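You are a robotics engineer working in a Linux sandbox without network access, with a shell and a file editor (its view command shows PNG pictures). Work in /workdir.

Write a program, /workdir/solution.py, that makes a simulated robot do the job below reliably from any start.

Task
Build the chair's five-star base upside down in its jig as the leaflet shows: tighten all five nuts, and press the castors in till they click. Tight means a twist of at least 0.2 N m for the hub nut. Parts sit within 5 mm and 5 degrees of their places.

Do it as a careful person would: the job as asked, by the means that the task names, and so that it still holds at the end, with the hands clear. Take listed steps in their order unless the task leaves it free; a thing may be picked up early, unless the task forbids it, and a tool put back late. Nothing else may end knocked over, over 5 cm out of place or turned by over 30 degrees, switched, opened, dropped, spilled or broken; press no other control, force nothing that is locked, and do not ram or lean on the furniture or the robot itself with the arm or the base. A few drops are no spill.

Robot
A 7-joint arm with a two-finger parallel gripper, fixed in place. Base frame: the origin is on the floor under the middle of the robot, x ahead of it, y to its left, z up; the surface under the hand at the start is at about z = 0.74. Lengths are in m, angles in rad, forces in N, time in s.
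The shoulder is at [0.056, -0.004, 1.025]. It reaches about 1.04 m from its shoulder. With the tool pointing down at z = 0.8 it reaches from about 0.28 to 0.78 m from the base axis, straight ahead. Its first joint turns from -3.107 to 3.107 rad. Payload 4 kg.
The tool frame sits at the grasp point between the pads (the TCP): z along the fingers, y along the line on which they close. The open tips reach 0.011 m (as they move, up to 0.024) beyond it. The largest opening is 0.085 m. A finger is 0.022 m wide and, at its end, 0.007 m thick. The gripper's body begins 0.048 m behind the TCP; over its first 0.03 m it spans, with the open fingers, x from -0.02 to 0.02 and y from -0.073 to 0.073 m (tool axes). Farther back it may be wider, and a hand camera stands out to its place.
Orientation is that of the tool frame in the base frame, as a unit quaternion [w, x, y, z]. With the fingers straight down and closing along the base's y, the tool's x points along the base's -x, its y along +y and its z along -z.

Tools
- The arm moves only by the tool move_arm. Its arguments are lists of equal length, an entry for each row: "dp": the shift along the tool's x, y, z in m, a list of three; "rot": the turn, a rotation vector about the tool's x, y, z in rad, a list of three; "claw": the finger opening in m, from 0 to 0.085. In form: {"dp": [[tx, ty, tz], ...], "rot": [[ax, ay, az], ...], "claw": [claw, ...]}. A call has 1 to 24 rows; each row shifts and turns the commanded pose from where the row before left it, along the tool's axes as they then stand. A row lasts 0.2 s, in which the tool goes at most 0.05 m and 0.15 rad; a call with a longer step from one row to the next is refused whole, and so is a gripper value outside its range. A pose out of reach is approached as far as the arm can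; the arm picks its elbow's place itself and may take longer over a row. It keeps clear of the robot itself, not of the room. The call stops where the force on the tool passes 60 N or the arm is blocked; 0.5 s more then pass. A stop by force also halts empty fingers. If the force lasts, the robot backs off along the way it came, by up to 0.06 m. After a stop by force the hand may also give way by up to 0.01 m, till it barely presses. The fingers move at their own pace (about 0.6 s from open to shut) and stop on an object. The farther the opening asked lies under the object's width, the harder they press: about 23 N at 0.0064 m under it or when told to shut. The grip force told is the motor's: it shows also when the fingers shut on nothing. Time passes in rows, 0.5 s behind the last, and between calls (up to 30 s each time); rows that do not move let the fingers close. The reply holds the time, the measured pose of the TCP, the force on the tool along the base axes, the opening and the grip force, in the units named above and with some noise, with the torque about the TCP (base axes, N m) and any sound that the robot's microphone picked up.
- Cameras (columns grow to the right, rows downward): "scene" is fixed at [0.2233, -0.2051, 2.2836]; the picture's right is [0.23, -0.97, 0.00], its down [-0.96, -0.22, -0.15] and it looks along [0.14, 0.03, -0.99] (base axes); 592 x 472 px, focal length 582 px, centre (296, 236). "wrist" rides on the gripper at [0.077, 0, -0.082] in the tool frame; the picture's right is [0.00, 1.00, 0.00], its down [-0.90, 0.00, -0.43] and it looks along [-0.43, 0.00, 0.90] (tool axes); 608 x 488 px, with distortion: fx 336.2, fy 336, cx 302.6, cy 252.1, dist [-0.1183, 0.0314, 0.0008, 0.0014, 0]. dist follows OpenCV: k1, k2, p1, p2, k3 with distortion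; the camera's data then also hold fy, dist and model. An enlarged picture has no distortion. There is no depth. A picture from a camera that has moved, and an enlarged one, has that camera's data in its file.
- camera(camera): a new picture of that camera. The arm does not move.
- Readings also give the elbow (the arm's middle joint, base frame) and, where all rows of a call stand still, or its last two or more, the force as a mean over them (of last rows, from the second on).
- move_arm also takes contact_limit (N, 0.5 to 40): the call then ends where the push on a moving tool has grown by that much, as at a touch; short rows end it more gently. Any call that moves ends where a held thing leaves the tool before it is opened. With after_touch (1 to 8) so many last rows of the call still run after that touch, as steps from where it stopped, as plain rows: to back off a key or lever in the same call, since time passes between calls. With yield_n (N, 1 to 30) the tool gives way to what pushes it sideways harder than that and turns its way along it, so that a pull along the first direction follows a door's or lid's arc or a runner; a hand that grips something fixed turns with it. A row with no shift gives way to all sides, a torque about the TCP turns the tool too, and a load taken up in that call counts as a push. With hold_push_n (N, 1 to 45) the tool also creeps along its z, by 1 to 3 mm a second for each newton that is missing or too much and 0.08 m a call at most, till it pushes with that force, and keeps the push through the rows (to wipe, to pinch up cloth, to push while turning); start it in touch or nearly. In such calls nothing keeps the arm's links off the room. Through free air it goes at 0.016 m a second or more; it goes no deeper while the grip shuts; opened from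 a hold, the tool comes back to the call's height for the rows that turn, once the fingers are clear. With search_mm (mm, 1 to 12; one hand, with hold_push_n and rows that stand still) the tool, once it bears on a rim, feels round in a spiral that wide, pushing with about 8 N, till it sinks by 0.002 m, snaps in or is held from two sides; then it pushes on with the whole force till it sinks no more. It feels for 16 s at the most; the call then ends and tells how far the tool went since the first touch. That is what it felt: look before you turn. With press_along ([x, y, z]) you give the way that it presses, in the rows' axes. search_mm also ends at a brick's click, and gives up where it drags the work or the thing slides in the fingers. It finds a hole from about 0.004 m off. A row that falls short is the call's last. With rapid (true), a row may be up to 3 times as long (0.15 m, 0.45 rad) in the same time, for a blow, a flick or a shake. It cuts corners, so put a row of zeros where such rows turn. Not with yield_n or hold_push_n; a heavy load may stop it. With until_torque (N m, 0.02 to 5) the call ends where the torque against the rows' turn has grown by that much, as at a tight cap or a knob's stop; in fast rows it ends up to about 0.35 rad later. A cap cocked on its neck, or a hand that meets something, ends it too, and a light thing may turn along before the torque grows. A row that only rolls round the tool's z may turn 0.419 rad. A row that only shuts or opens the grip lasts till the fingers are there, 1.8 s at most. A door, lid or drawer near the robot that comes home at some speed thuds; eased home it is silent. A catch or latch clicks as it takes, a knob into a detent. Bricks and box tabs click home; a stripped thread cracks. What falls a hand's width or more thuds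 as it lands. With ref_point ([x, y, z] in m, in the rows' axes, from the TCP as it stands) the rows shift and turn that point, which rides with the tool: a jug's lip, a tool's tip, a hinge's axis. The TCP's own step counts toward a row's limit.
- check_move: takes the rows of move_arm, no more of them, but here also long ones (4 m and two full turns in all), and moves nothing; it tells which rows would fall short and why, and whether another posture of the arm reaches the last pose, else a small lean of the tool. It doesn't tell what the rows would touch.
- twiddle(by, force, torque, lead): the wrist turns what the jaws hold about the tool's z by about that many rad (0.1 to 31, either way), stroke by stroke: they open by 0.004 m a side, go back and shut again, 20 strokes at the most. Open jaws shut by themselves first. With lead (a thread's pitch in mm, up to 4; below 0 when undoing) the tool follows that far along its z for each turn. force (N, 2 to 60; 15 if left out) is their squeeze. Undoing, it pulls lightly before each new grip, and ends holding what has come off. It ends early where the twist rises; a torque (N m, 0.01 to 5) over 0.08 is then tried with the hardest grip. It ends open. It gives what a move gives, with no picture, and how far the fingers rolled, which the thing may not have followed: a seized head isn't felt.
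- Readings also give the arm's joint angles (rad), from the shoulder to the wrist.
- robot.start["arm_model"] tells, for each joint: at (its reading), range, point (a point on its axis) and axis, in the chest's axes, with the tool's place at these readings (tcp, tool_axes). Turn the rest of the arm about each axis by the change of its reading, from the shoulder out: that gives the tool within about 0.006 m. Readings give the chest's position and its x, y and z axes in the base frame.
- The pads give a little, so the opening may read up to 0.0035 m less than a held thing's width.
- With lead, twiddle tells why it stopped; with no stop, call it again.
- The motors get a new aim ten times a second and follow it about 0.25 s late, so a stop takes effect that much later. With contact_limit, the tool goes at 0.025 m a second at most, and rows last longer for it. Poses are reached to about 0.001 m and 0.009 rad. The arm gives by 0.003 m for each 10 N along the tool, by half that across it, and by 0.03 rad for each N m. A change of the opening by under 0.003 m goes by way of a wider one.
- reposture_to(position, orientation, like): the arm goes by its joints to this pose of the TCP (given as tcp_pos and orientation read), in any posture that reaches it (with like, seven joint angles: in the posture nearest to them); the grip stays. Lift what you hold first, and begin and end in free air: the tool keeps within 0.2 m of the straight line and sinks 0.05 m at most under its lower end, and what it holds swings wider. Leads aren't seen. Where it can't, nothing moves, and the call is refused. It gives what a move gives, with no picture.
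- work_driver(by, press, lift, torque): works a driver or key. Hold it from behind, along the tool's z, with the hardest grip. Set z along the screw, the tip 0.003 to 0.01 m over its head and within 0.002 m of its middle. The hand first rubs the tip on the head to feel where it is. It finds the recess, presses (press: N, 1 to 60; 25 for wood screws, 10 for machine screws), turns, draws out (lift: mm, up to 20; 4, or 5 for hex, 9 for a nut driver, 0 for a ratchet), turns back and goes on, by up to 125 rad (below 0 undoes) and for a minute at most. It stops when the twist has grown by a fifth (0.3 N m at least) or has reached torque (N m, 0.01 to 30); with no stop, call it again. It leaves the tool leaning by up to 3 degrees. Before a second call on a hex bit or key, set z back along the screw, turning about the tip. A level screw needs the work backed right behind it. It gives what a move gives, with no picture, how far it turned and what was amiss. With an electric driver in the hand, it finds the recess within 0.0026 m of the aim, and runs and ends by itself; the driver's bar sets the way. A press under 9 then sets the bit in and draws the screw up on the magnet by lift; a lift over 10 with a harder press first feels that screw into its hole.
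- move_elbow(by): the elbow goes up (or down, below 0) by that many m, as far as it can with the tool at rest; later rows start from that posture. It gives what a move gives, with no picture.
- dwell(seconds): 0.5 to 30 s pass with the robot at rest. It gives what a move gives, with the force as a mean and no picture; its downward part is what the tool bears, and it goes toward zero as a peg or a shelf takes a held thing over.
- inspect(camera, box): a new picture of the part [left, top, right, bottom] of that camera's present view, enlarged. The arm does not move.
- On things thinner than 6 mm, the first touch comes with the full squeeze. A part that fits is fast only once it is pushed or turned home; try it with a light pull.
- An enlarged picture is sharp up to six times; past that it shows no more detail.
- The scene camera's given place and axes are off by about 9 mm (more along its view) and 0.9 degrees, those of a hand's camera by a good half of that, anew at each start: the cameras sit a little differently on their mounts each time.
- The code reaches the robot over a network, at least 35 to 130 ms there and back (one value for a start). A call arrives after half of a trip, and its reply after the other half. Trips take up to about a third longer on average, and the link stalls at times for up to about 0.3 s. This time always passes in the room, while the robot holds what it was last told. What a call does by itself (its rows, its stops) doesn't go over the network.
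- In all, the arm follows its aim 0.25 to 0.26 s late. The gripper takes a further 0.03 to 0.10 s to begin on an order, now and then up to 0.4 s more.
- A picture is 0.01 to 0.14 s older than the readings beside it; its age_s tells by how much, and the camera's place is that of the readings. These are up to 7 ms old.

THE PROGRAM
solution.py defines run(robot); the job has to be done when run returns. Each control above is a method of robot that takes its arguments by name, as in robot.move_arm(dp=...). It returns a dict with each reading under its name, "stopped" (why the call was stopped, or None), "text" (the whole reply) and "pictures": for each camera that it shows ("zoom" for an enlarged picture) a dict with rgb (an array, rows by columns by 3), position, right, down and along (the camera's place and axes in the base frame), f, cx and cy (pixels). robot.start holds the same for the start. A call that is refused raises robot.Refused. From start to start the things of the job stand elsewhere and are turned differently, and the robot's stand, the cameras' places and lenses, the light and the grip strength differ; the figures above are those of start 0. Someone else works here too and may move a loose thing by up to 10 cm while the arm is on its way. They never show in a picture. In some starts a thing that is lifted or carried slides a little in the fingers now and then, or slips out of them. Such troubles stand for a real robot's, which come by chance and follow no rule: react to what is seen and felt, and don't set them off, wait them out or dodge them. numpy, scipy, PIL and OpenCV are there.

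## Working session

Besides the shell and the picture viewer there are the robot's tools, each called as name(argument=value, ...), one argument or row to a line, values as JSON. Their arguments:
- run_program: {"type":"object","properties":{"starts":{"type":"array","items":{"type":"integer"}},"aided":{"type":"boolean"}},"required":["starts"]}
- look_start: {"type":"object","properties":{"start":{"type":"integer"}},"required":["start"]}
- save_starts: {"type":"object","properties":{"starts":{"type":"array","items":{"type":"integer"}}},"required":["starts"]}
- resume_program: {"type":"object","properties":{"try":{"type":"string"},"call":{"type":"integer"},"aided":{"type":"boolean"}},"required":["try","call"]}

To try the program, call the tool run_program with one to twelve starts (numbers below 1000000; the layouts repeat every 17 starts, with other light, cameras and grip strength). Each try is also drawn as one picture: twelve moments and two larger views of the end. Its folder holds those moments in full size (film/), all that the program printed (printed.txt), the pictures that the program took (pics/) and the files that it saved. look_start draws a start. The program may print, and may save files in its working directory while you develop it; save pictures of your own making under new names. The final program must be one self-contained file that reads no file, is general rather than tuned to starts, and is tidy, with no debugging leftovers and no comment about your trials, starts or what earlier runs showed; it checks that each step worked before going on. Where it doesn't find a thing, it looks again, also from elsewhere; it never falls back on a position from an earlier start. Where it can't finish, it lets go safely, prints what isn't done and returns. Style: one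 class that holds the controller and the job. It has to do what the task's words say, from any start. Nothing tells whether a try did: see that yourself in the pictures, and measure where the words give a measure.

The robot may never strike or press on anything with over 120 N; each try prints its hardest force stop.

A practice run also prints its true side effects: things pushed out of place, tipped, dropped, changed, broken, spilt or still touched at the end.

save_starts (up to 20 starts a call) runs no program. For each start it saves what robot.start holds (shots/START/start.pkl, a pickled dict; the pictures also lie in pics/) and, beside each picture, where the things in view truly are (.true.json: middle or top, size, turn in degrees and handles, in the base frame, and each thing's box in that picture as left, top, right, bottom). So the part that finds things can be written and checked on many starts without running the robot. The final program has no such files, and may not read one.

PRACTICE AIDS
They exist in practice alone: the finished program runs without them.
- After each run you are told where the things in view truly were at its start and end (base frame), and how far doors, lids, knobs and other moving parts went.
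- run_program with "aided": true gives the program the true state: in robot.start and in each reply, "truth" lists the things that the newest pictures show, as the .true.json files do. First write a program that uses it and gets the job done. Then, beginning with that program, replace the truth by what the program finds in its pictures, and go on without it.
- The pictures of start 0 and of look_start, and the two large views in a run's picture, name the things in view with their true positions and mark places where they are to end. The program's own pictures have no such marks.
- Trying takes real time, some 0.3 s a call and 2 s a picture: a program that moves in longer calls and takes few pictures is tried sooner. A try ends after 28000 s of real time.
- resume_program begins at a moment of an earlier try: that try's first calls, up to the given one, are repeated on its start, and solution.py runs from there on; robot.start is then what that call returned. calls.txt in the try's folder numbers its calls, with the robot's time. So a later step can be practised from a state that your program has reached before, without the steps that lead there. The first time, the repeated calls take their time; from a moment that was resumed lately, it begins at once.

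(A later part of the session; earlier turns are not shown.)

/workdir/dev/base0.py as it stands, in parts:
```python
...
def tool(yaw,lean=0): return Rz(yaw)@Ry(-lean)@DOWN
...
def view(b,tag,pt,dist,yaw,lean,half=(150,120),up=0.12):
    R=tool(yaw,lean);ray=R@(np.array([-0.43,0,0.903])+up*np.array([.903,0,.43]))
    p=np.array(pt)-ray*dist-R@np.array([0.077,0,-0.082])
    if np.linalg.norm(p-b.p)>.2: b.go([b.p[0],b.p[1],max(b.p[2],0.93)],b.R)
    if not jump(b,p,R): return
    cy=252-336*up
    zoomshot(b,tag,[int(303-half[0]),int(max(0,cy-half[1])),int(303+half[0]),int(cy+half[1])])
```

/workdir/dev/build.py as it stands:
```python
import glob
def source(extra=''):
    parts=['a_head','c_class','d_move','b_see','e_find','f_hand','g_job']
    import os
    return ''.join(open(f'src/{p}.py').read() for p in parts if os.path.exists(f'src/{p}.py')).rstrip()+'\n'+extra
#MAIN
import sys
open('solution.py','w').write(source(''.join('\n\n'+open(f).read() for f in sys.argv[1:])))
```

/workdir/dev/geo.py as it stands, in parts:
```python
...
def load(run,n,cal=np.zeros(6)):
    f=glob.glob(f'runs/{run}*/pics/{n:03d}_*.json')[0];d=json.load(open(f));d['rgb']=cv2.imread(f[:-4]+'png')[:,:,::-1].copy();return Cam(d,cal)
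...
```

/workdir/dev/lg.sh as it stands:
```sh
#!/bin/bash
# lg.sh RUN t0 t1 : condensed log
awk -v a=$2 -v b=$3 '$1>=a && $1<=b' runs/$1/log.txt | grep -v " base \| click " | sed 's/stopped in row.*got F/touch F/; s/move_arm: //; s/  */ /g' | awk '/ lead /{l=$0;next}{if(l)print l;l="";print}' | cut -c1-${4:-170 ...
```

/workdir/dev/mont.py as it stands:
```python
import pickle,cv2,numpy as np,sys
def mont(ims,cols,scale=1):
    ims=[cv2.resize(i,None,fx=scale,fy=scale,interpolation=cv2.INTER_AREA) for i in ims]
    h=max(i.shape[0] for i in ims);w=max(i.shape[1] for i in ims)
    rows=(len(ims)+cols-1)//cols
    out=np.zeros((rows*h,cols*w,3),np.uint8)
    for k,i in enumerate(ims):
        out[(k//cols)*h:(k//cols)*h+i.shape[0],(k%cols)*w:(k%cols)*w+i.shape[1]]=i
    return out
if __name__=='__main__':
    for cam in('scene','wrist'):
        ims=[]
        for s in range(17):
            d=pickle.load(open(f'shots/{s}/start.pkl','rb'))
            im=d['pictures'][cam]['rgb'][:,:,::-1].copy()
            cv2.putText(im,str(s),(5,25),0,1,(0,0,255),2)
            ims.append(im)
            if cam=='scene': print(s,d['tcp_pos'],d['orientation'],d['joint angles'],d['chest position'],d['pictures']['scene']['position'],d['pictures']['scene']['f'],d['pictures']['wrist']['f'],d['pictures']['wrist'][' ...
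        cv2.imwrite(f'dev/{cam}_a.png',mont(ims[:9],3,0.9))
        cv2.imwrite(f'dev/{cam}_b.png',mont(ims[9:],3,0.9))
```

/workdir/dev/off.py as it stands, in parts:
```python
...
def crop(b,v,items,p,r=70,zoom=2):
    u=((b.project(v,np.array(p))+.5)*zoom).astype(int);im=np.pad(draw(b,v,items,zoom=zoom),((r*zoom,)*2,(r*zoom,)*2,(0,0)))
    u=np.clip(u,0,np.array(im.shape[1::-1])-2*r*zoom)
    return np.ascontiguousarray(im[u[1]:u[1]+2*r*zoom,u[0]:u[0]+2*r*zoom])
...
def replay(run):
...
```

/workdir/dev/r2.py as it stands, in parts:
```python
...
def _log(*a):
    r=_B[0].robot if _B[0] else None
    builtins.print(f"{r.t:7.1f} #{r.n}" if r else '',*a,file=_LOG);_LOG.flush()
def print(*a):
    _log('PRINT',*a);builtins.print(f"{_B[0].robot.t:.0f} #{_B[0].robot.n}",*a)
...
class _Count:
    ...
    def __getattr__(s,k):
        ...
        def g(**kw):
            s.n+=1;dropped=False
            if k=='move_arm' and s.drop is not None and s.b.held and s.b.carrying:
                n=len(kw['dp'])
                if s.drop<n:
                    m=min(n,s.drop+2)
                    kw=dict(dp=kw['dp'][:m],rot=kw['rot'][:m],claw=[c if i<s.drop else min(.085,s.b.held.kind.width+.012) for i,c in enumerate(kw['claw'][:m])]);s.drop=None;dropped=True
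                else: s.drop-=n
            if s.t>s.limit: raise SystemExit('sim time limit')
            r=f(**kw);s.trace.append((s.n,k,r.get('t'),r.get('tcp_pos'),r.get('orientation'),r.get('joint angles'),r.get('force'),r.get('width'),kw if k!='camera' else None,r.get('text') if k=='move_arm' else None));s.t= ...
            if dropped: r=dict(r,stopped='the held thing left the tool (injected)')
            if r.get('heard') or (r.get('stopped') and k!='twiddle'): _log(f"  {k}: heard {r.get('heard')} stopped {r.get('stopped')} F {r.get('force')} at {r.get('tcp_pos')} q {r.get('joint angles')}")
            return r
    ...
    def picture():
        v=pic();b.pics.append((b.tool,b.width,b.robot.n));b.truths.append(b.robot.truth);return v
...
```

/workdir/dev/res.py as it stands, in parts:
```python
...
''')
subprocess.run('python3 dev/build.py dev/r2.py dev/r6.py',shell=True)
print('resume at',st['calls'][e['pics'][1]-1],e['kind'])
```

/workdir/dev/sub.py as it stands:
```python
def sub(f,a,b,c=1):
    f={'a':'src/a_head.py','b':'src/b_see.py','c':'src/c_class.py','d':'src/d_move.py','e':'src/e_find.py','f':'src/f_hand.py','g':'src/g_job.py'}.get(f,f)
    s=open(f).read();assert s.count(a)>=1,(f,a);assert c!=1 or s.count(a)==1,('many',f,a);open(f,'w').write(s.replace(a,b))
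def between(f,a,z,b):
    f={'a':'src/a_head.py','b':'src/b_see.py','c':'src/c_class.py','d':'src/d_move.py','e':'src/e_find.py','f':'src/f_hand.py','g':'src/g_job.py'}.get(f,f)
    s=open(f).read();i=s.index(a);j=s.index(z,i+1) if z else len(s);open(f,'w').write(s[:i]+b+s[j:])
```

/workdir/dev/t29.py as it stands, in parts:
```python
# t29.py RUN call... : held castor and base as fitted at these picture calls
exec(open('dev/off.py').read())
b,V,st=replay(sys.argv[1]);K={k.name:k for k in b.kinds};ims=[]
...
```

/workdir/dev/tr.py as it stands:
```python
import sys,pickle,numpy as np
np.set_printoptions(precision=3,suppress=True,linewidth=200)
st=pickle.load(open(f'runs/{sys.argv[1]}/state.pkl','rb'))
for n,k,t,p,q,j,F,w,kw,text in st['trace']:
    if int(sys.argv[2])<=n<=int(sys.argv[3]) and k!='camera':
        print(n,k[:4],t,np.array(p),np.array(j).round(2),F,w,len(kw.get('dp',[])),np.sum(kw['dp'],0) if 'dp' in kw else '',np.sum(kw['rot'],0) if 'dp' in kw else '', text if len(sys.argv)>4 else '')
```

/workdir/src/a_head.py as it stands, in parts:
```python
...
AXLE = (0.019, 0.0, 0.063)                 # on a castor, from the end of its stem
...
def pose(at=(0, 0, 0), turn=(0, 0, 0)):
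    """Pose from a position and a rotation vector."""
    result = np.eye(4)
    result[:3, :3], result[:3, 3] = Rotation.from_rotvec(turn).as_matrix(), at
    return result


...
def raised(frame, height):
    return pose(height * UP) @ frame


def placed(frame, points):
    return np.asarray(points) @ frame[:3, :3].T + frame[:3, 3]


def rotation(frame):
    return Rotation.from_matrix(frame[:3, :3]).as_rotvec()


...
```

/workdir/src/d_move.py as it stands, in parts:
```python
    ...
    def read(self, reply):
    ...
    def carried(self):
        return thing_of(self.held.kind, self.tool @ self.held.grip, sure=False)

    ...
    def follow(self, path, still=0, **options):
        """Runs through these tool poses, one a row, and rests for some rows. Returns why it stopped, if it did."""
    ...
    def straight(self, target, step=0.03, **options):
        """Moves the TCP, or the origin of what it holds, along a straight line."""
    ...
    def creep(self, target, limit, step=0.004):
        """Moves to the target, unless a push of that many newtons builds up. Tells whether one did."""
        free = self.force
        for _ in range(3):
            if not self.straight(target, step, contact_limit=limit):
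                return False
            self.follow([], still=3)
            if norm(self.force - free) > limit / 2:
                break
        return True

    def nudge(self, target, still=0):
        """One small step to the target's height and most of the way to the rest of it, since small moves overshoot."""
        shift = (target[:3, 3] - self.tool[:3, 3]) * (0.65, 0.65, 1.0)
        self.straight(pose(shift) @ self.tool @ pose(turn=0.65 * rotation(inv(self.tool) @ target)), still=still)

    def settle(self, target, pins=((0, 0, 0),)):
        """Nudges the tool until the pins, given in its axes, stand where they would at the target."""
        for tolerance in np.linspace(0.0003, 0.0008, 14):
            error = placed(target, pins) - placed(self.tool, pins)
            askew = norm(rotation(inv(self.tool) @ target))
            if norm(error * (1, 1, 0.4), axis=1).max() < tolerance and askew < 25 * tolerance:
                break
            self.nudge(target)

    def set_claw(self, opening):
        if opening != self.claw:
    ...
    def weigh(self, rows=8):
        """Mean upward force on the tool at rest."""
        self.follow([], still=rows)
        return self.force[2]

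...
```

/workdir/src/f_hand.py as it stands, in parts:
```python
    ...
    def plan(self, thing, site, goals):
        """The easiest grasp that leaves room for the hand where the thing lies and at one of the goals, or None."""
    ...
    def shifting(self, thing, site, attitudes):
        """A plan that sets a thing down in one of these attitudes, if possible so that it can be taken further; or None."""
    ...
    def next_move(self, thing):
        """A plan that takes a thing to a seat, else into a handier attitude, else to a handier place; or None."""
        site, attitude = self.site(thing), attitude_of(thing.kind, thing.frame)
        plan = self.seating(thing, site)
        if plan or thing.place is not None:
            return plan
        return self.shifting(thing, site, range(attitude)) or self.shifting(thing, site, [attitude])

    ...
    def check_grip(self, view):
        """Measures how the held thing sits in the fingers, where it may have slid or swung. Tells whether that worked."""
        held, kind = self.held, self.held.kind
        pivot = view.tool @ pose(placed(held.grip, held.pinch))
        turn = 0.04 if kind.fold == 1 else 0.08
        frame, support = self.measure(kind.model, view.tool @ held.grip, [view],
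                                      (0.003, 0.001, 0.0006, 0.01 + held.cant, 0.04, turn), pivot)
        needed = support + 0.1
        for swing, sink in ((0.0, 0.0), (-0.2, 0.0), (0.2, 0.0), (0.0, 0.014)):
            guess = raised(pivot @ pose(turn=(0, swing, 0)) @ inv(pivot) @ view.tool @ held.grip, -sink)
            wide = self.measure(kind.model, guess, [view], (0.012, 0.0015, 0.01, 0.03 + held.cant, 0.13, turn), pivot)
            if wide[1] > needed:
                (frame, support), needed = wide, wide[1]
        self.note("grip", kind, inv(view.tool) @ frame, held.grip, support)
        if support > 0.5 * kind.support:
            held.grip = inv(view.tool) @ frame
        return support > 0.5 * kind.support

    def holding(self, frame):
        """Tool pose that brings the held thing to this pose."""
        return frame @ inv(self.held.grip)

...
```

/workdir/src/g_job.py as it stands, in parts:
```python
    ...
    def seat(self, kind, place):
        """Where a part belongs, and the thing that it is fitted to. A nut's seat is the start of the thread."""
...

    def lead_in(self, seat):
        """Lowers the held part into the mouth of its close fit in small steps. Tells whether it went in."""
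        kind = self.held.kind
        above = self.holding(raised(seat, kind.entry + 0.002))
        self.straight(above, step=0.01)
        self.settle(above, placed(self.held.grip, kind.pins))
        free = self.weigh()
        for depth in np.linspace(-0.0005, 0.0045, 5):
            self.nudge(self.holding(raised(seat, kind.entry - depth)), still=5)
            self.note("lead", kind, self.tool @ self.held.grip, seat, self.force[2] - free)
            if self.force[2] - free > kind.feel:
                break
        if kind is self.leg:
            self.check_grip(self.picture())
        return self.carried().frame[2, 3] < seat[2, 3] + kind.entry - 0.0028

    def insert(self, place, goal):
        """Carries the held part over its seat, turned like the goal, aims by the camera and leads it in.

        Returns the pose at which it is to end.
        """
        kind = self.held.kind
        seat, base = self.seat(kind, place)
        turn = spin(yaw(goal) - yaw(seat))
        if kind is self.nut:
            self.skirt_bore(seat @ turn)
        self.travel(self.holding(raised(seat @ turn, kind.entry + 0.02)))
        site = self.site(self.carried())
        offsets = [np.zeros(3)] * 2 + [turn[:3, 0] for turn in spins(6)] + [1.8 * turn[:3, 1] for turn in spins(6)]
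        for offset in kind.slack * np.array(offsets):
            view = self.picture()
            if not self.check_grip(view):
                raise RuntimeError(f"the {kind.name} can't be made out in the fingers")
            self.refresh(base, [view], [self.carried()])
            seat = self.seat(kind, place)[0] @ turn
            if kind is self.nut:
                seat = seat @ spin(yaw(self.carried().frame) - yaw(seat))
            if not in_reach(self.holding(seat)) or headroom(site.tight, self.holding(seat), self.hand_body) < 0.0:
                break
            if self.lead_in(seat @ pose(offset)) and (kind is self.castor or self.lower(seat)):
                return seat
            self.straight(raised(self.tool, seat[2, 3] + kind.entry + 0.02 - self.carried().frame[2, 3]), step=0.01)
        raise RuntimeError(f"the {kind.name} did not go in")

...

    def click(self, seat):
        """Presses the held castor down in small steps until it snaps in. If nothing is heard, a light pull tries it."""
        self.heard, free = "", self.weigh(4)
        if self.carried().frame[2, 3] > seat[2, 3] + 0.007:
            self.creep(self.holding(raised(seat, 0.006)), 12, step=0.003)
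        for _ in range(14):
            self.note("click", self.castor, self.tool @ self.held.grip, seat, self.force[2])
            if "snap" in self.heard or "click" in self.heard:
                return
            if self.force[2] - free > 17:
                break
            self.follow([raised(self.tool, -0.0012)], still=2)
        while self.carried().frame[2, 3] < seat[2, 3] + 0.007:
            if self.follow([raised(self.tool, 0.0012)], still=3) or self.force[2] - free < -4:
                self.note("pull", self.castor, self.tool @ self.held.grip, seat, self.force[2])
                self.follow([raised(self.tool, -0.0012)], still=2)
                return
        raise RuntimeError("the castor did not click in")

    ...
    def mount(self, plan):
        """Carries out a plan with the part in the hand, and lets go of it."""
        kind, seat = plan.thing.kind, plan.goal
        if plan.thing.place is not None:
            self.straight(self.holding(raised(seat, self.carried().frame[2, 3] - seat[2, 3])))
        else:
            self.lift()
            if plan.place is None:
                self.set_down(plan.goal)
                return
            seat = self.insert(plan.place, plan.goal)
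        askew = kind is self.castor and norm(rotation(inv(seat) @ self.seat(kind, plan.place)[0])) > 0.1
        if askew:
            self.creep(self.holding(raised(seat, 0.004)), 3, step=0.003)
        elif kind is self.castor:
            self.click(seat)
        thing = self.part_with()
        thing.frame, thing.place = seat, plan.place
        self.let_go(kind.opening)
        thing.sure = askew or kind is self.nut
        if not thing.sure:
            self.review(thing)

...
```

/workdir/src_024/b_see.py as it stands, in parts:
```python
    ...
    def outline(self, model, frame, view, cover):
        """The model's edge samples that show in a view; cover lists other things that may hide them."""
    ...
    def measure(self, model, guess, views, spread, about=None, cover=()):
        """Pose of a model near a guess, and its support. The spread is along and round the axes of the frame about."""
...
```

View /workdir/dev/v.png

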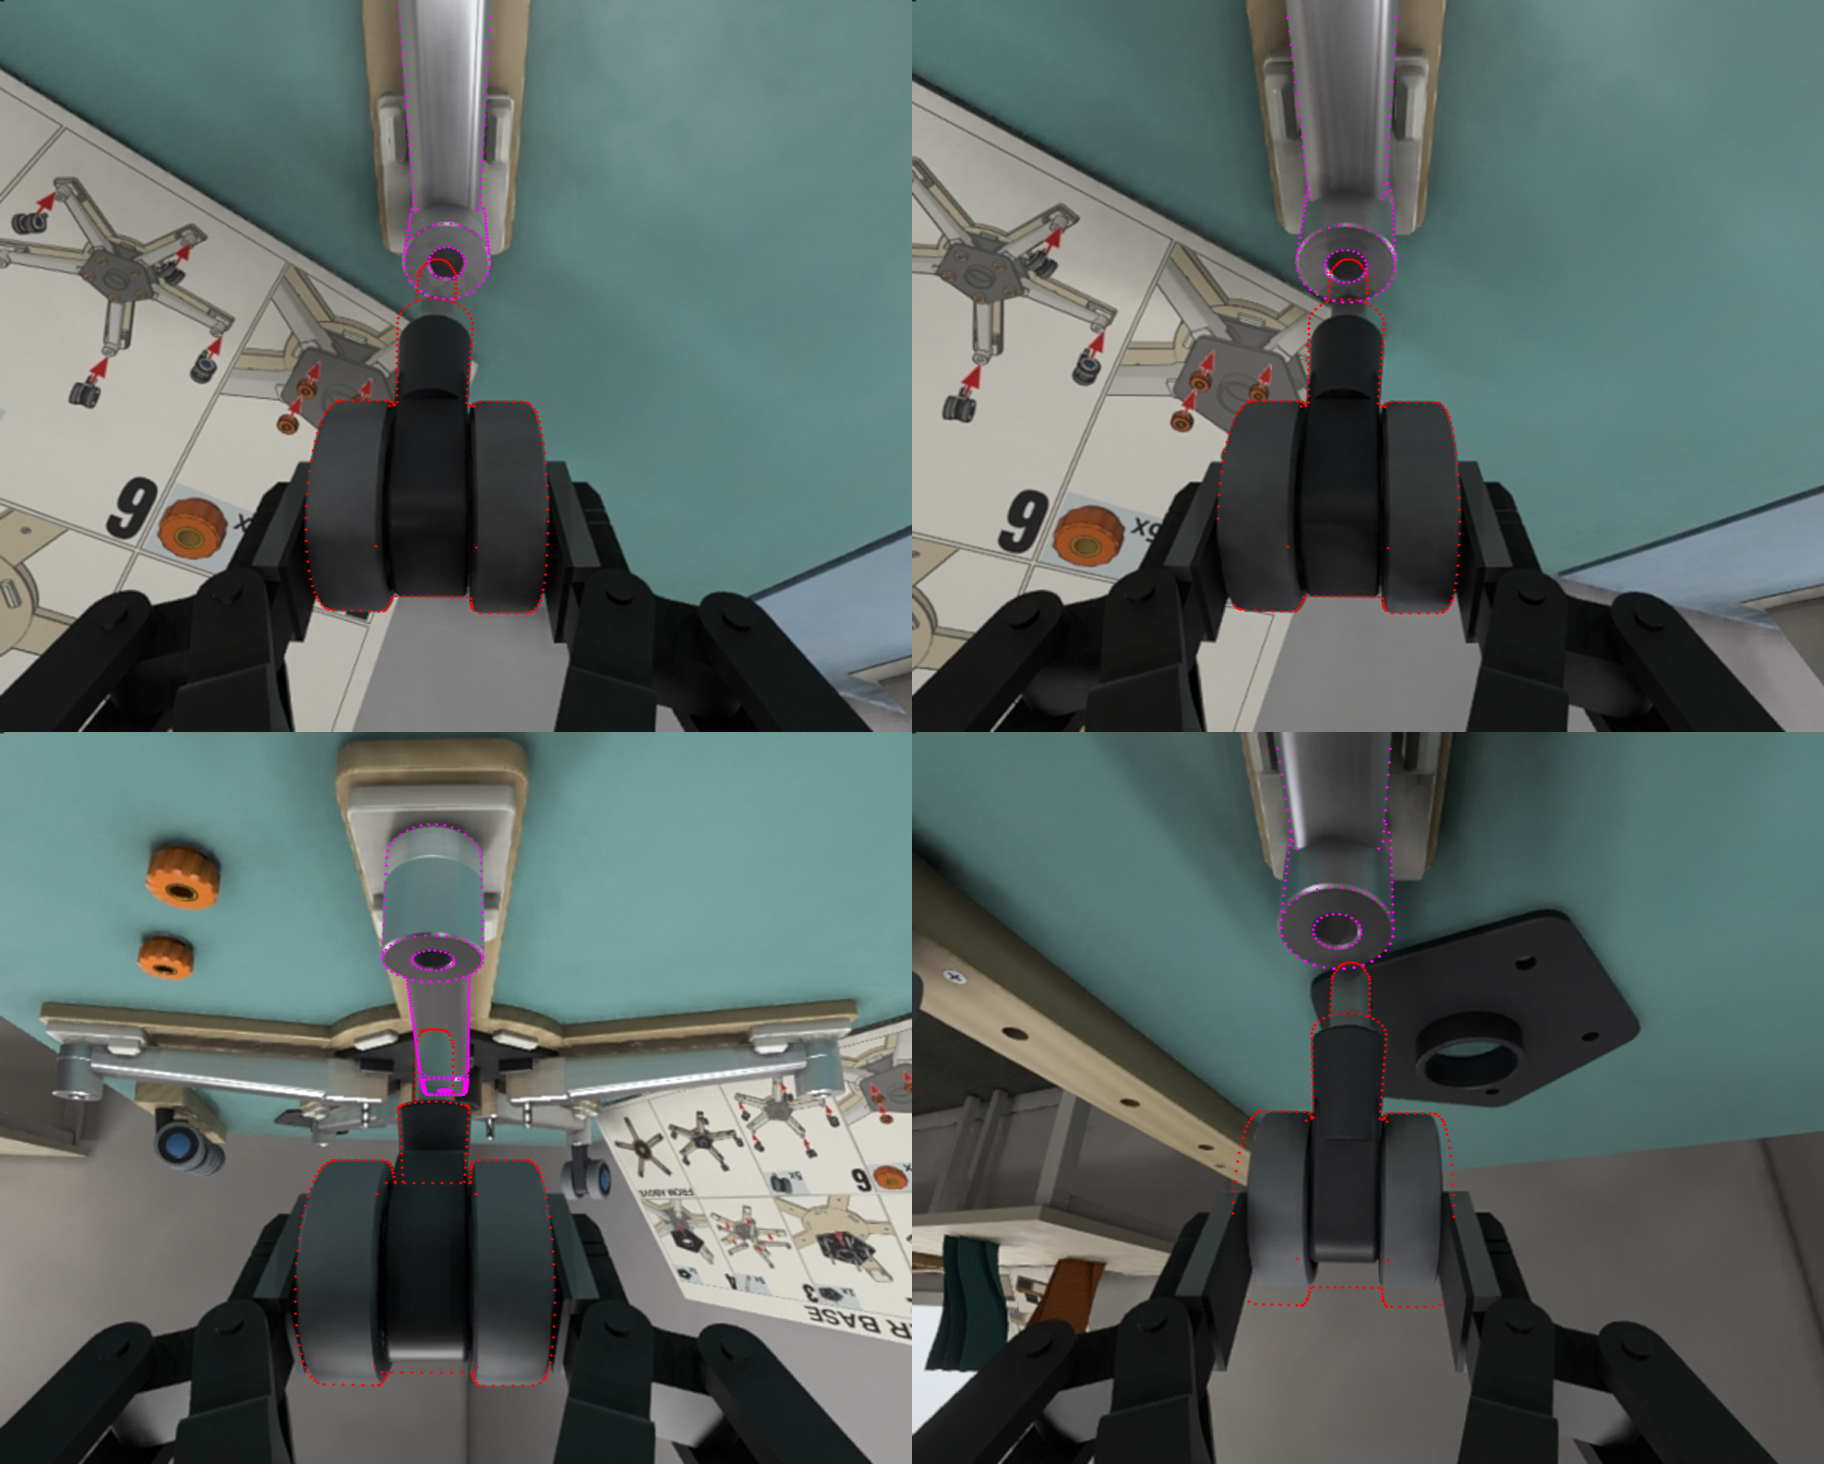

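```bash
cd /workdir && export OMP_NUM_THREADS=1 OPENBLAS_NUM_THREADS=1 && cat > dev/t30.py <<'E'
exec(open('dev/off.py').read())
b,V,st=replay(sys.argv[1]);k=b.castor;ims=[]
for c in sys.argv[2:]:
    i=int(np.argmin(abs(np.array(st['calls'])-int(c))));v=V[i]
    n=[n for n in st['notes'] if n['pic']==i and n['tag']=='grip'][0];g=n['b'];pivot=v.tool@pose(placed(g,AXLE))
    def rep(tag,f,s):
        h=inv(v.tool)@f;print(c,tag,round(s,2),'axle',(placed(h,AXLE)-placed(g,AXLE))*1000,'rot',rotation(h@inv(g)),'n',len(b.outline(k.model,f,v,())))
    rep('narrow',*b.measure(k.model,v.tool@g,[v],(0.003,0.001,0.0006,0.01,0.04,0.04),pivot))
    for swing,sink in ((0,0),(-.2,0),(.2,0),(0,.014)):
        guess=raised(pivot@pose(turn=(0,swing,0))@inv(pivot)@v.tool@g,-sink)
        f,s=b.measure(k.model,guess,[v],(0.012,0.0015,0.01,0.03,0.13,0.04),pivot);rep(f'{swing} {sink}',f,s)
        if not swing and not sink: F=f
    ims+=[crop(b,v,[(k.model,F)],placed(F,(0.01,0,0.04)),r=150,zoom=3),crop(b,v,[],placed(F,(0.01,0,0.04)),r=150,zoom=3)]
cv2.imwrite('dev/v.png',mont([np.clip(255*(i/255.)**.6,0,255).astype(np.uint8) for i in ims],2,1))
E
python3 dev/t30.py 027_start9 361 946;  awk '$1>=1452 && $1<=1490' runs/027_start9/log.txt | sed 's/  */ /g' | cut -c1-150; grep -h " grip  *castor" runs/02[347]*/log.txt | sed 's/  */ /g' | awk -F'[][]' '{split($2,a," ");split($4,r," "); if (a[1]^2+a[2]^2+a[3]^2>9 || r[2]^2>0.0025) print}' | cut -c1-110 | head -30
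```

```text
361 narrow 0.38 axle [ 1.3792 -0.2423  0.116 ] rot [ 0.0007 -0.0038 -0.0051] n 180
361 0 0 0.65 axle [ 1.7741 -0.7799  3.8147] rot [-0.0088  0.0555  0.0052] n 185
361 -0.2 0 0.72 axle [ 1.8055 -0.8156  3.7702] rot [-0.0022 -0.074   0.0041] n 176
361 0.2 0 0.73 axle [ 1.8094 -0.7346  3.7989] rot [-0.011   0.1912  0.0061] n 190
361 0 0.014 0.64 axle [ 1.7643 -0.7838  3.8225] rot [-0.0081  0.0558  0.0053] n 185
946 narrow 0.21 axle [2.3384 0.3857 0.0978] rot [ 0.0002 -0.0079  0.0161] n 197
946 0 0 0.26 axle [0.4906 0.8205 9.7932] rot [-0.0006  0.0078  0.0163] n 188
946 -0.2 0 0.33 axle [ 1.1049  0.2935 13.2212] rot [-0.0007 -0.179   0.0124] n 170
946 0.2 0 0.22 axle [-7.5443  0.6145 13.1347] rot [0.001  0.1038 0.014 ] n 185
946 0 0.014 0.44 axle [-3.2677 -0.1129 23.7034] rot [-0.008   0.081   0.0192] n 180
 1452.6 #929 pick castor d [-0. -0.1 0. ] r [ 0.005 0. -0.004] 0.66 w 0.0659 
 1452.6 #929 PLAN castor at [0.645 0.085 0.756] att 0 cost 0.04 place 3 pinch [0.019 0. 0.063] lean 0.24 -> att 0 at [ 0.487 -0.426 0.821] lean 0.70
 1469.9 #941 grip castor d [-0.2 1.3 20.7] r [-0.008 -0.029 0.015] 0.38 w 0.0486 
 1469.9 #941 base leg d [-1. 0.5 0. ] r [ 0. 0. -0.012] 0.6 w 0.0486 
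 1479.4 #949 lead castor d [ 0.7 -0.1 23.4] r [-0.004 -0.004 0.001] 0.94 w 0.0486 
 1481.2 #950 lead castor d [ 0.9 1.2 17.4] r [ 0.005 -0.001 -0.002] -4.36 w 0.0486 
 1482.9 #951 lead castor d [ 0.6 1.2 17.6] r [-0.003 0.001 -0. ] -7.11 w 0.0486 
 1484.7 #952 lead castor d [ 0.3 1.3 17.8] r [-0.003 0.004 -0.001] -8.37 w 0.0486 
 1486.5 #953 lead castor d [ 0.2 1.3 18.1] r [0.001 0.007 0.001] -6.55 w 0.0486 
 1489.4 #955 move_arm: heard None stopped stopped in row 5: the force on the tool changed by as much as was asked; the commanded pose now lies on the 
 512.4 #288 grip castor d [-2.2 1.5 2.7] r [-0. -0.034 0.009] 0.69 w 0.0523 
 757.3 #428 grip castor d [ 1.9 0.1 13.4] r [-0.001 0.097 0.027] 0.47 w 0.0500 
 612.7 #361 grip castor d [11.6 0.1 -4.1] r [-0.011 0.192 0.006] 0.73 w 0.0521 
 1382.3 #903 grip castor d [-3.8 1.4 -0.3] r [-0.001 -0.017 -0.01 ] 0.74 w 0.0527 
 1469.9 #941 grip castor d [-0.2 1.3 20.7] r [-0.008 -0.029 0.015] 0.38 w 0.0486 
```

View /workdir/dev/v.png

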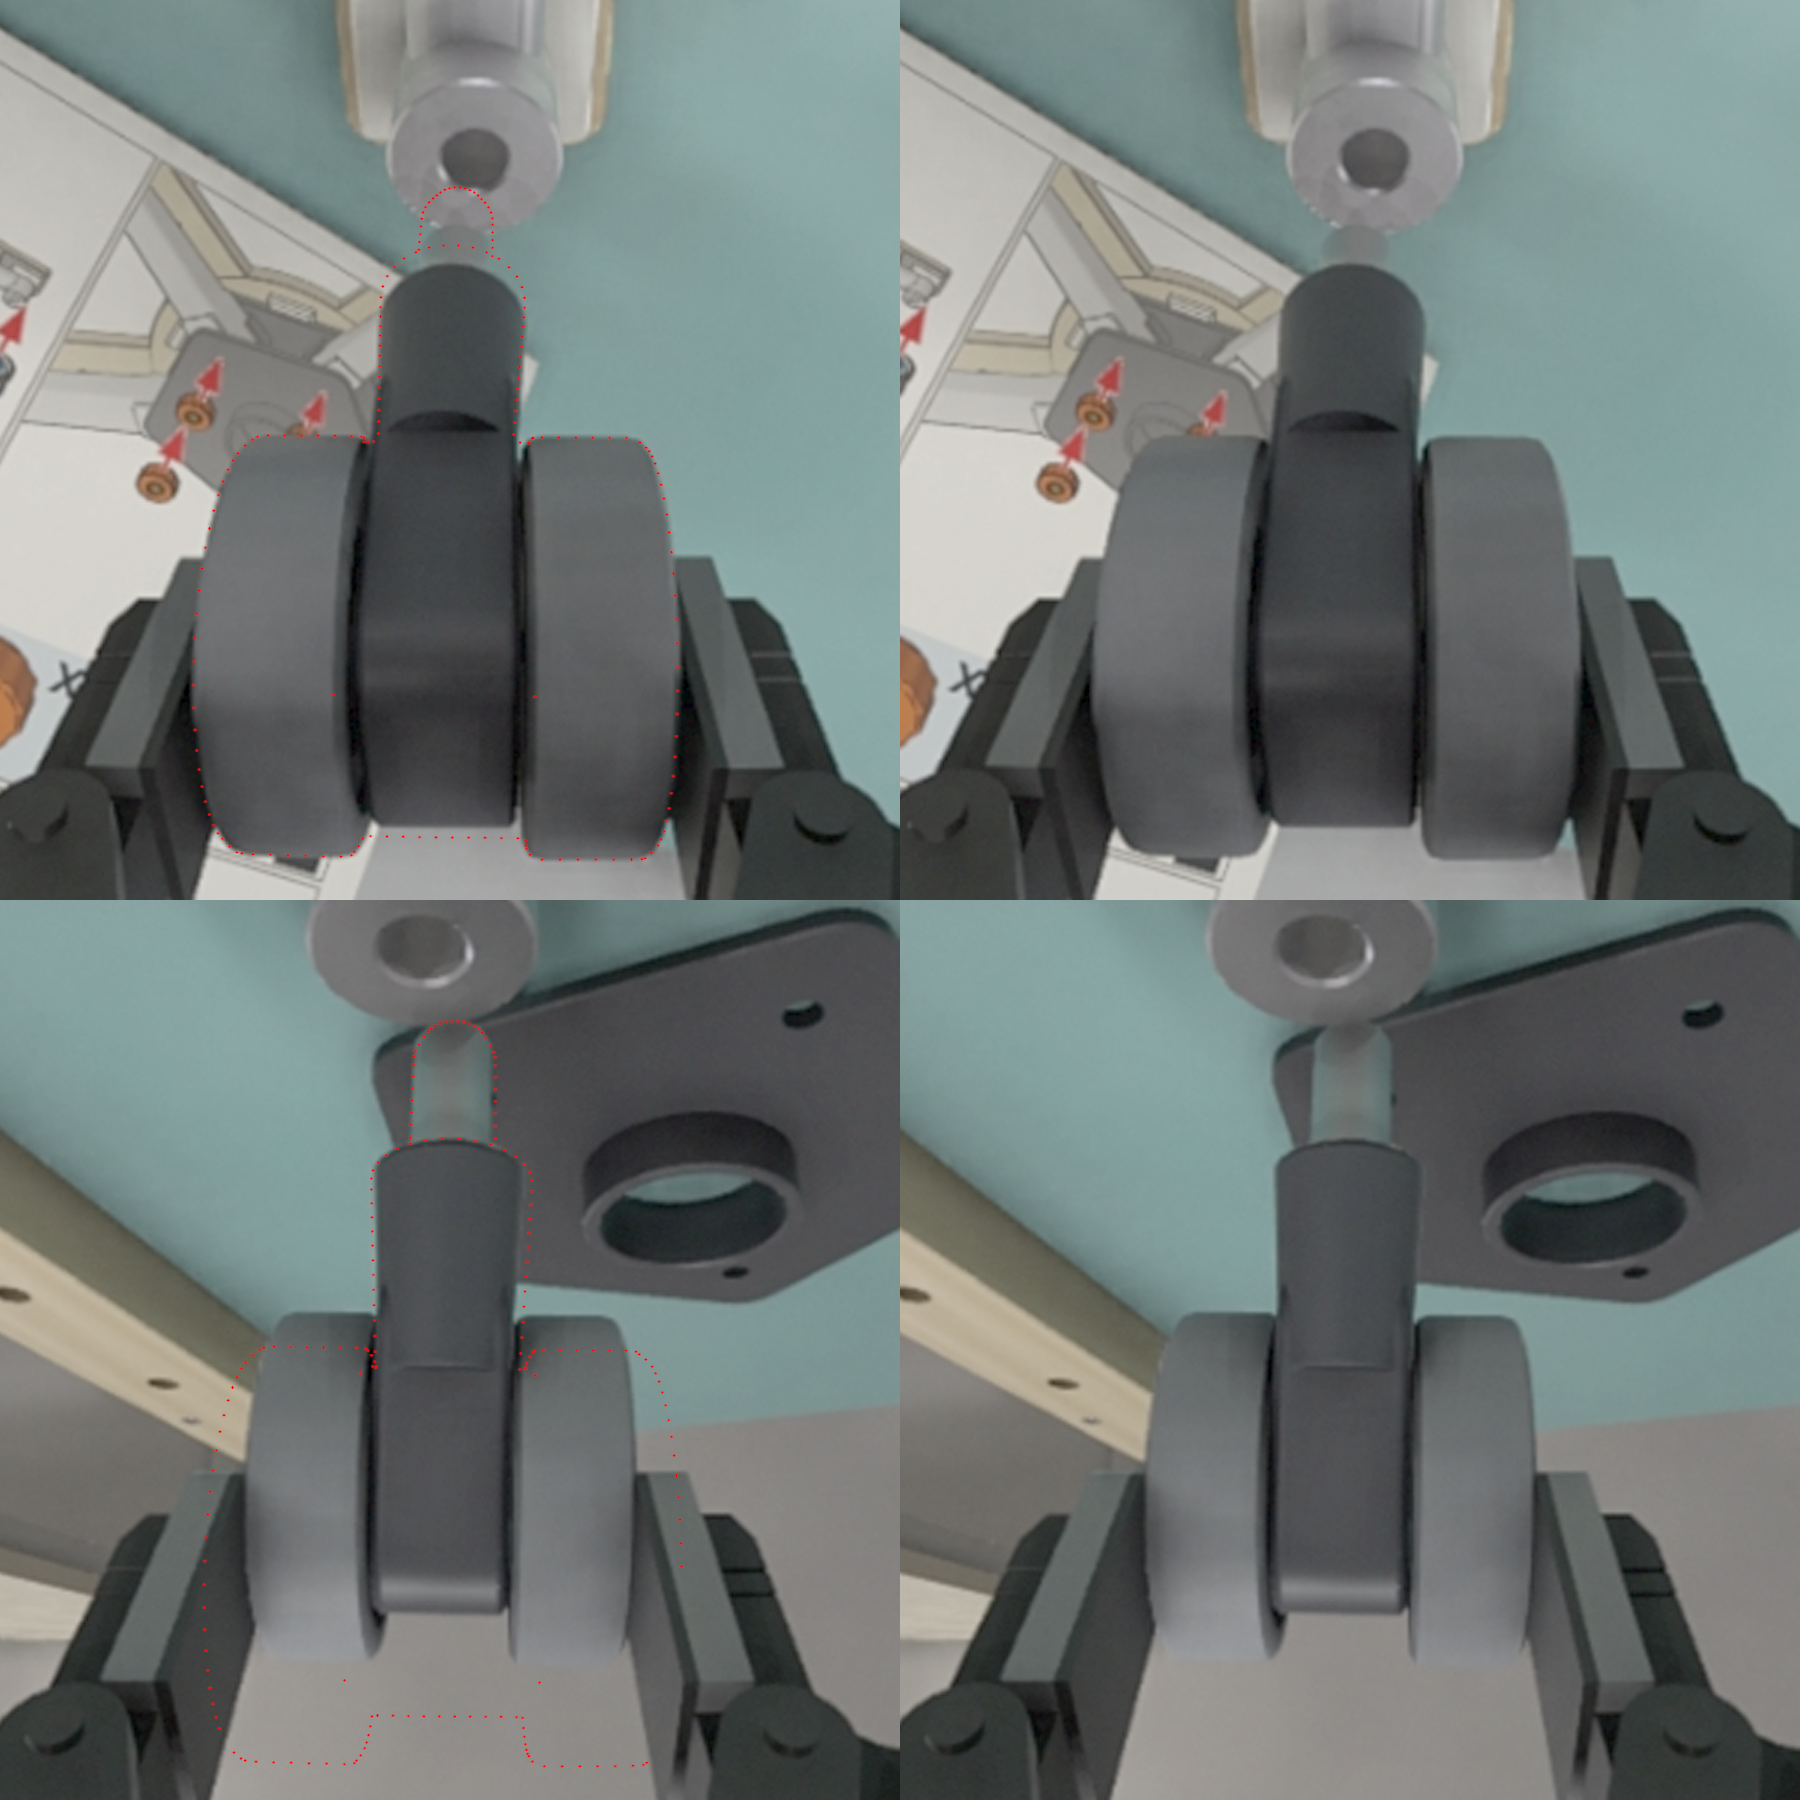

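```bash
cd /workdir && python3 dev/tr.py 027_start6 338 344 | cut -c1-200; grep "#343" runs/027_start6/log.txt | cut -c1-260;  python3 dev/tr.py 027_start6 436 440 | cut -c1-200; dev/lg.sh 027_start7 900 1500 190 | grep -v " grip \| lead \| low \| pick "
```

```text
338 move 674.6 [0.433 0.405 0.812] [ 1.06  0.97 -0.16  2.26  2.37  1.24  0.3 ] [-1.1, 2.1, 2.0] 0.0288 2 [0. 0. 0.] [0. 0. 0.] 
339 move 676.0 [0.433 0.404 0.841] [ 1.06  0.87 -0.16  2.27  2.34  1.18  0.36] [0.3, 0.1, -2.3] 0.0288 4 [-0.026 -0.007 -0.014] [ 0. -0.  0.] 
340 move 683.1 [0.504 0.131 0.87 ] [ 0.16  0.46 -0.22  1.96  0.34  0.52  1.03] [-0.3, -0.4, -2.5] 0.0288 24 [-0.15  -0.213 -0.022] [-0.044  0.748  2.13 ] 
341 move 687.2 [ 0.452 -0.05   0.86 ] [-0.5   0.35 -0.36  2.42 -0.39 -0.08  0.58] [1.1, 0.1, -3.0] 0.0288 17 [-0.166  0.066 -0.001] [0.049 0.264 1.655] 
343 move 693.0 [0.55  0.29  0.834] [ 1.04  0.76  0.53  1.65 -0.03  0.58 -0.44] [-1.7, 2.6, -0.4] 0.0001 22 [ 0.018 -0.462  0.06 ] [-0.059  0.012 -0.008] 
344 move 694.6 [0.548 0.293 0.833] [ 1.05  0.77  0.53  1.65 -0.03  0.58 -0.45] [-0.4, 0.5, 0.2] 0.012 1 [0. 0. 0.] [0. 0. 0.] 
  693.0 #343   move_arm: heard None stopped stopped in row 18: the arm was blocked; the commanded pose is now the measured one F [-1.7, 2.6, -0.4] at [0.5502, 0.2898, 0.8339] q [1.045, 0.764, 0.532, 1.651, -0.03, 0.579, -0.445]
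  693.0 #343 PRINT leg: the leg slipped out of the fingers
436 move 936.5 [0.422 0.42  0.844] [ 0.6   0.61 -0.23  2.05  0.52 -0.09  2.72] [-1.1, -0.1, 0.4] 0.0422 1 [0.001 0.    0.   ] [ 0.001 -0.003  0.001] 
437 move 937.6 [0.421 0.42  0.844] [ 0.61  0.61 -0.22  2.06  0.52 -0.11  2.72] [1.0, -1.1, -0.2] 0.028 1 [0. 0. 0.] [0. 0. 0.] 
438 move 938.6 [0.421 0.42  0.844] [ 0.61  0.61 -0.22  2.06  0.52 -0.11  2.72] [0.3, -0.5, -0.7] 0.028 2 [0. 0. 0.] [0. 0. 0.] 
439 move 940.0 [0.422 0.42  0.874] [ 0.52  0.55 -0.34  2.03  0.55 -0.    2.7 ] [0.5, -0.6, -2.8] 0.028 4 [-0.017  0.003 -0.025] [-0.  0. -0.] 
440 move 944.2 [0.42  0.431 0.844] [ 0.24  0.84 -0.59  1.62 -0.16  0.63  2.07] [-0.4, 0.2, -0.9] 0.0001 23 [-0.031 -0.004  0.072] [-0.094  0.966  2.025] 
 904.0 #488 heard None stopped the held thing left the tool (injected) F [-0.1, 0.4, -0.8] at [0.5566, -0.088, 0.857] q [-0.059, 0.691, 0.197, 1.511, -0.145, 1.014, 0.079]
 904.0 #488 PRINT nut: the nut slipped out of the fingers
 934.5 #504 locate nut d [ 2.9 -2.2 1.1] r [-0.103 0.045 2.954] 0.72 w 0.0851 at [ 0.516 -0.067 0.759] tilt 4 yaw 169 att 0 TRUTH [0.516, -0.068, 0.759] 3 -56.0
 988.5 #509 PLAN nut at [0.314 0.184 0.747] att 0 cost 0.00 place 1 pinch [0. 0. 0.009] lean 0.06 -> att 0 at [ 0.556 -0.087 0.812] lean 0.06
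 999.5 #516 heard None stopped stopped in row 11: the held thing left the tool; the commanded pose is now the measured one F [0.2, 0.7, -0.4] at [0.4888, 0.055, 0.8358] q [0.084, 0.597, -0.0
 999.5 #516 PRINT nut: the nut slipped out of the fingers
 1030.3 #532 locate nut d [ -0.5 -1. -10.7] r [-0.018 -0.02 3.005] 0.81 w 0.0848 at [0.405 0.138 0.747] tilt 1 yaw 172 att 0 TRUTH [0.405, 0.137, 0.747] 0 -142.0
 1056.0 #535 PLAN nut at [0.406 0.138 0.747] att 0 cost 0.00 place 1 pinch [0. 0. 0.009] lean 0.01 -> att 0 at [ 0.556 -0.087 0.812] lean 0.02
 1089.2 #560 DRAG nut [ 0.516 -0.067 0.759]
 1117.9 #564 heard None stopped touch F [-0.2, 0.1, 1.3] at [0.5122, -0.067, 0.7907] q [-0.264, 0.637, -0.134, 1.96, 0.136, 0.403, 1.22]
 1120.7 #566 heard None stopped touch F [0.7, -0.1, 0.1] at [0.5124, -0.0672, 0.7907] q [-0.265, 0.637, -0.136, 1.958, 0.136, 0.405, 1.22]
 1123.3 #568 heard None stopped touch F [-1.2, -0.7, 0.5] at [0.5125, -0.0674, 0.7907] q [-0.262, 0.637, -0.131, 1.958, 0.134, 0.405, 1.213]
 1130.5 #572 dragged [ 0.486 -0.049 0.759] [ 1.6 0.4 -0.6]
 1130.5 #572 PRINT nut: no nut lay where the hand could take it
 1159.7 #588 locate nut d [ 5.1 -1.2 -4. ] r [ 0.39 -0.784 -1.466] 0.81 w 0.0853 at [ 0.505 -0.062 0.752] tilt 45 yaw -89 att 0 TRUTH [0.505, -0.063, 0.751] 44 -82.0
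 1182.6 #591 PLAN nut at [ 0.505 -0.061 0.752] att 0 cost 0.56 place None pinch [0. 0. 0.009] lean 0.24 -> att 0 at [ 0.418 -0.036 0.747] lean 0.65
 1196.1 #602 heard None stopped the held thing left the tool (injected) F [0.3, 0.5, -0.1] at [0.4811, -0.0529, 0.817] q [-0.417, 0.571, -0.389, 2.03, 0.449, 0.478, 1.19]
 1196.1 #602 PRINT nut: the nut slipped out of the fingers
 1224.5 #618 locate nut d [ -0.4 8.8 -37. ] r [ 0.696 3.053 -0.014] 0.7 w 0.0846 at [ 0.487 -0.055 0.749] tilt 179 yaw 154 att 2 TRUTH [0.487, -0.056, 0.747] 180 169.0
 1256.7 #622 PLAN nut at [ 0.486 -0.056 0.749] att 2 cost 0.86 place None pinch [0. 0. 0.006] lean 0.30 -> att 1 at [ 0.418 -0.036 0.754] lean 1.07
 1280.3 #642 heard None stopped touch F [0.1, 1.1, 0.9] at [0.4187, -0.0157, 0.7666] q [1.155, 1.265, 0.841, 1.874, 0.068, 0.831, -2.154]
 1282.8 #644 heard None stopped touch F [-0.6, 0.8, 0.3] at [0.4186, -0.0154, 0.7666] q [1.155, 1.265, 0.841, 1.873, 0.068, 0.833, -2.154]
 1285.3 #646 heard None stopped touch F [0.2, 0.9, 0.6] at [0.4185, -0.0153, 0.7666] q [1.157, 1.267, 0.843, 1.874, 0.066, 0.831, -2.157]
 1318.9 #664 locate nut d [ 0.1 5.2 -1.9] r [ 0.541 -1.905 1.878] 0.81 w 0.0854 at [ 0.417 -0.034 0.754] tilt 90 yaw -148 att 1 TRUTH [0.417, -0.035, 0.753] 90 179.0
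 1342.3 #667 PLAN nut at [ 0.417 -0.034 0.754] att 1 cost 0.05 place None pinch [0. 0. 0.009] lean 0.30 -> att 0 at [ 0.418 -0.036 0.752] lean 0.58
 1394.2 #701 locate nut d [ 1.7 -0. -10.8] r [ 0.009 -0.016 -0.344] 0.73 w 0.0854 at [ 0.42 -0.023 0.747] tilt 1 yaw -20 att 0 TRUTH [0.419, -0.024, 0.747] 0 145.0
 1419.3 #704 PLAN nut at [ 0.42 -0.023 0.747] att 0 cost 0.00 place 3 pinch [0. 0. 0.009] lean 0.06 -> att 0 at [ 0.556 -0.212 0.812] lean 0.07
 1433.9 #716 heard None stopped the held thing left the tool (injected) F [-0.4, 0.1, 0.6] at [0.4712, -0.1815, 0.8562] q [-0.201, 0.611, 0.321, 1.698, -0.208, 0.949, 0.288]
 1433.9 #716 PRINT nut: the nut slipped out of the fingers
 1464.5 #732 locate nut d [-7. -0.3 2. ] r [0.998 1.313 1.122] 0.81 w 0.0853 at [ 0.493 -0.263 0.754] tilt 88 yaw 82 att 1 TRUTH [0.493, -0.264, 0.753] 90 -88.0
 1487.3 #735 PLAN nut at [ 0.493 -0.263 0.754] att 1 cost 0.15 place None pinch [0. 0. 0.009] lean 0.20 -> att 0 at [ 0.423 -0.282 0.752] lean 0.83
```

```bash
cd /workdir && python3 - <<'E'
exec(open('dev/sub.py').read())
between('f','        needed = support + 0.1','        self.note("grip"','''        best = support + 0.08
        for swing, sink in ((0.0, 0.0), (-0.2, 0.0), (0.2, 0.0), (0.0, 0.9), (0.0, 1.7)):
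            guess = raised(pivot @ pose(turn=(0, swing, 0)) @ inv(pivot) @ expected, -sink * kind.bite)
            wide = self.measure(kind.model, guess, [view], (0.012, 0.0015, 0.01, 0.03 + held.cant, 0.13, turn), pivot)
            merit = wide[1] - 0.3 * abs(rotation(inv(view.tool) @ wide[0] @ inv(held.grip))[1])
            if merit > best:
                (frame, support), best = wide, merit
''')
sub('f','''        turn = 0.04 if kind.fold == 1 else 0.08
        frame, support = self.measure(kind.model, view.tool @ held.grip, [view],
''','''        expected, turn = view.tool @ held.grip, 0.04 if kind.fold == 1 else 0.08
        frame, support = self.measure(kind.model, expected, [view],
''')
sub('d','''        for tolerance in np.linspace(0.0003, 0.0008, 14):
''','''        free = self.force
        for tolerance in np.linspace(0.0003, 0.0008, 14):
''')
sub('d','''askew < 25 * tolerance:
                break
''','''askew < 25 * tolerance:
                break
            if norm(self.force - free) > 5:
                break
''')
sub('d','stand where they would at the target."""','stand where they would at the target, or it is held up."""')
sub('f','''        if plan or thing.place is not None:
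            return plan
        return self.shifting(thing, site, range(attitude)) or self.shifting(thing, site, [attitude])''','''        if plan and plan.cost < 1.8 or thing.place is not None:
            return plan
        return self.shifting(thing, site, range(attitude)) or plan or self.shifting(thing, site, [attitude])''')
sub('f','''A plan that takes a thing to a seat, else into a handier attitude, else to a handier place; or None.''','''A plan that takes a thing to a seat if that is easy, else into a handier attitude or place; or None.''')
between('g','    def lead_in(self, seat):','    def insert(','''    def height_over(self, seat):
        return self.carried().frame[2, 3] - seat[2, 3]

    def lead_in(self, seat, feel_round):
        """Lowers the held part into the mouth of its close fit in small steps. Tells whether it went in."""
        kind = self.held.kind
        above = self.holding(raised(seat, kind.entry + 0.002))
        self.straight(above, step=0.01)
        self.settle(above, placed(self.held.grip, kind.pins))
        free = self.weigh()
        for depth in np.linspace(-0.0005, 0.0045, 5):
            self.nudge(self.holding(raised(seat, kind.entry - depth)), still=5)
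            self.note("lead", kind, self.tool @ self.held.grip, seat, self.force[2] - free)
            if self.force[2] - free > kind.feel:
                if feel_round:
                    self.follow([], still=3, hold_push_n=3, search_mm=7, press_along=(-self.tool[2, :3]).tolist())
                    self.note("search", kind, self.tool @ self.held.grip, seat, self.force[2] - free)
                break
        if kind is self.leg:
            self.check_grip(self.picture())
        return self.height_over(seat) < kind.entry - 0.0028

''')
between('g','            if self.lead_in(seat @ pose(offset))','    def click(','''            if self.lead_in(seat @ pose(offset), feel_round=kind is self.castor):
                frame = self.carried().frame
                self.held.grip = inv(self.tool) @ pose((seat - frame)[:3, 3] * (1, 1, 0)) @ frame
                if kind is self.castor or self.lower(seat):
                    return seat
            self.straight(raised(self.tool, kind.entry + 0.02 - self.height_over(seat)), step=0.01)
            self.straight(self.holding(raised(seat @ pose(10 * offset), kind.entry + 0.02)))
        raise RuntimeError(f"the {kind.name} did not go in")

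    def lower(self, seat):
        """Lowers the held part until its seat bears it. Tells whether it got that far."""
        if not self.creep(self.holding(raised(seat, 0.002)), 5) or self.height_over(seat) < 0.004:
            self.nudge(self.holding(raised(seat, -0.0003)), still=3)
        self.note("low", self.held.kind, self.tool @ self.held.grip, seat, self.force[2])
        return self.height_over(seat) < 0.0025

''')
sub('g','if self.carried().frame[2, 3] > seat[2, 3] + 0.007:','if self.height_over(seat) > 0.007:')
sub('g','while self.carried().frame[2, 3] < seat[2, 3] + 0.007:','while self.height_over(seat) < 0.007:')
sub('g','raised(seat, self.carried().frame[2, 3] - seat[2, 3])','raised(seat, self.height_over(seat))')
sub('g','''        self.heard, free = "", self.weigh(4)
''','''        free = self.weigh(4)
''')
sub('g','''        kind, seat = plan.thing.kind, plan.goal
''','''        kind, seat, self.heard = plan.thing.kind, plan.goal, ""
''')
sub('dev/r2.py',"            if r.get('heard') or","            if 'search_mm' in kw: _log('SEARCH',r['text'][:400].replace('\\n',' | '))\n            if r.get('heard') or")
E
python3 - <<'E'
import pickle
st=pickle.load(open('runs/027_start9/state.pkl','rb'))
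for i,e in enumerate(st['events']): print(i,e['kind'],e['frame'][:3,3].round(3),st['calls'][e['pics'][1]-1])
E
python3 dev/res.py 027_start9 2 200
```

```text
0 castor [ 0.437 -0.66   0.744] 303
1 castor [0.754 0.118 0.745] 595
2 castor [0.993 0.149 0.757] 626
3 castor [ 0.41  -0.417  0.767] 888
4 castor [0.6   0.087 0.744] 926
resume at 626 castor
```

resume_program(
  try="027_start9",
  call=626,
  aided=true,
)

```text
start 9: the program ran to its end; ended at 1148 s after 131 calls; force stops 0; side effects: none; picture: runs/028_start9/film.png
truly, at the start (base frame, m): base hub middle [0.772, -0.503, 0.769], turned -117.0 degrees; clamp plate middle [0.501, -0.559, 0.751], turned -66.0 degrees; chair leg middle [0.369, 0.224, 0.759], turned 85.0 degrees; chair leg middle [0.468, 0.284, 0.759], turned 93.0 degrees; chair leg middle [0.539, 0.33, 0.759], turned 97.0 degrees; chair leg middle [0.618, 0.193, 0.759], turned 85.0 degrees; chair leg middle [0.735, 0.178, 0.759], turned 85.0 degrees; hub nut middle [0.409, 0.051, 0.747], turned -76.0 degrees; twin castor middle [0.33, -0.367, 0.791], turned -5.0 degrees; hub nut middle [0.387, -0.021, 0.747], turned -57.0 degrees; twin castor middle [0.33, -0.445, 0.791], turned 0.0 degrees; hub nut middle [0.279, 0.089, 0.747], turned -93.0 degrees; twin castor middle [0.33, -0.523, 0.791], turned 5.0 degrees; hub nut middle [0.28, 0.045, 0.747], turned -101.0 degrees; twin castor middle [0.33, -0.607, 0.791], turned -5.0 degrees; hub nut middle [0.312, 0.257, 0.747], turned -87.0 degrees
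truly, at the end (base frame, m): base hub middle [0.573, -0.158, 0.781], turned -18.0 degrees; clamp plate middle [0.501, -0.558, 0.751], turned -66.0 degrees; chair leg middle [0.407, -0.151, 0.779], turned 180.0 degrees; chair leg middle [0.524, 0.01, 0.779], turned 107.0 degrees; chair leg middle [0.523, -0.311, 0.779], turned -108.0 degrees; chair leg middle [0.712, -0.051, 0.779], turned 36.0 degrees; chair leg middle [0.712, -0.249, 0.779], turned -36.0 degrees; hub nut middle [0.409, 0.051, 0.747], turned -76.0 degrees; twin castor middle [0.33, -0.367, 0.791], turned -5.0 degrees; hub nut middle [0.387, -0.021, 0.747], turned -57.0 degrees; twin castor middle [0.487, -0.424, 0.821], turned -108.0 degrees; hub nut middle [0.279, 0.089, 0.747], turned -93.0 degrees; twin castor middle [0.808, 0.018, 0.821], turned 36.0 degrees; hub nut middle [0.28, 0.045, 0.747], turned -101.0 degrees; twin castor middle [0.488, 0.123, 0.821], turned 108.0 degrees; hub nut middle [0.312, 0.257, 0.747], turned -87.0 degrees
1148 #132 sim time limit
```

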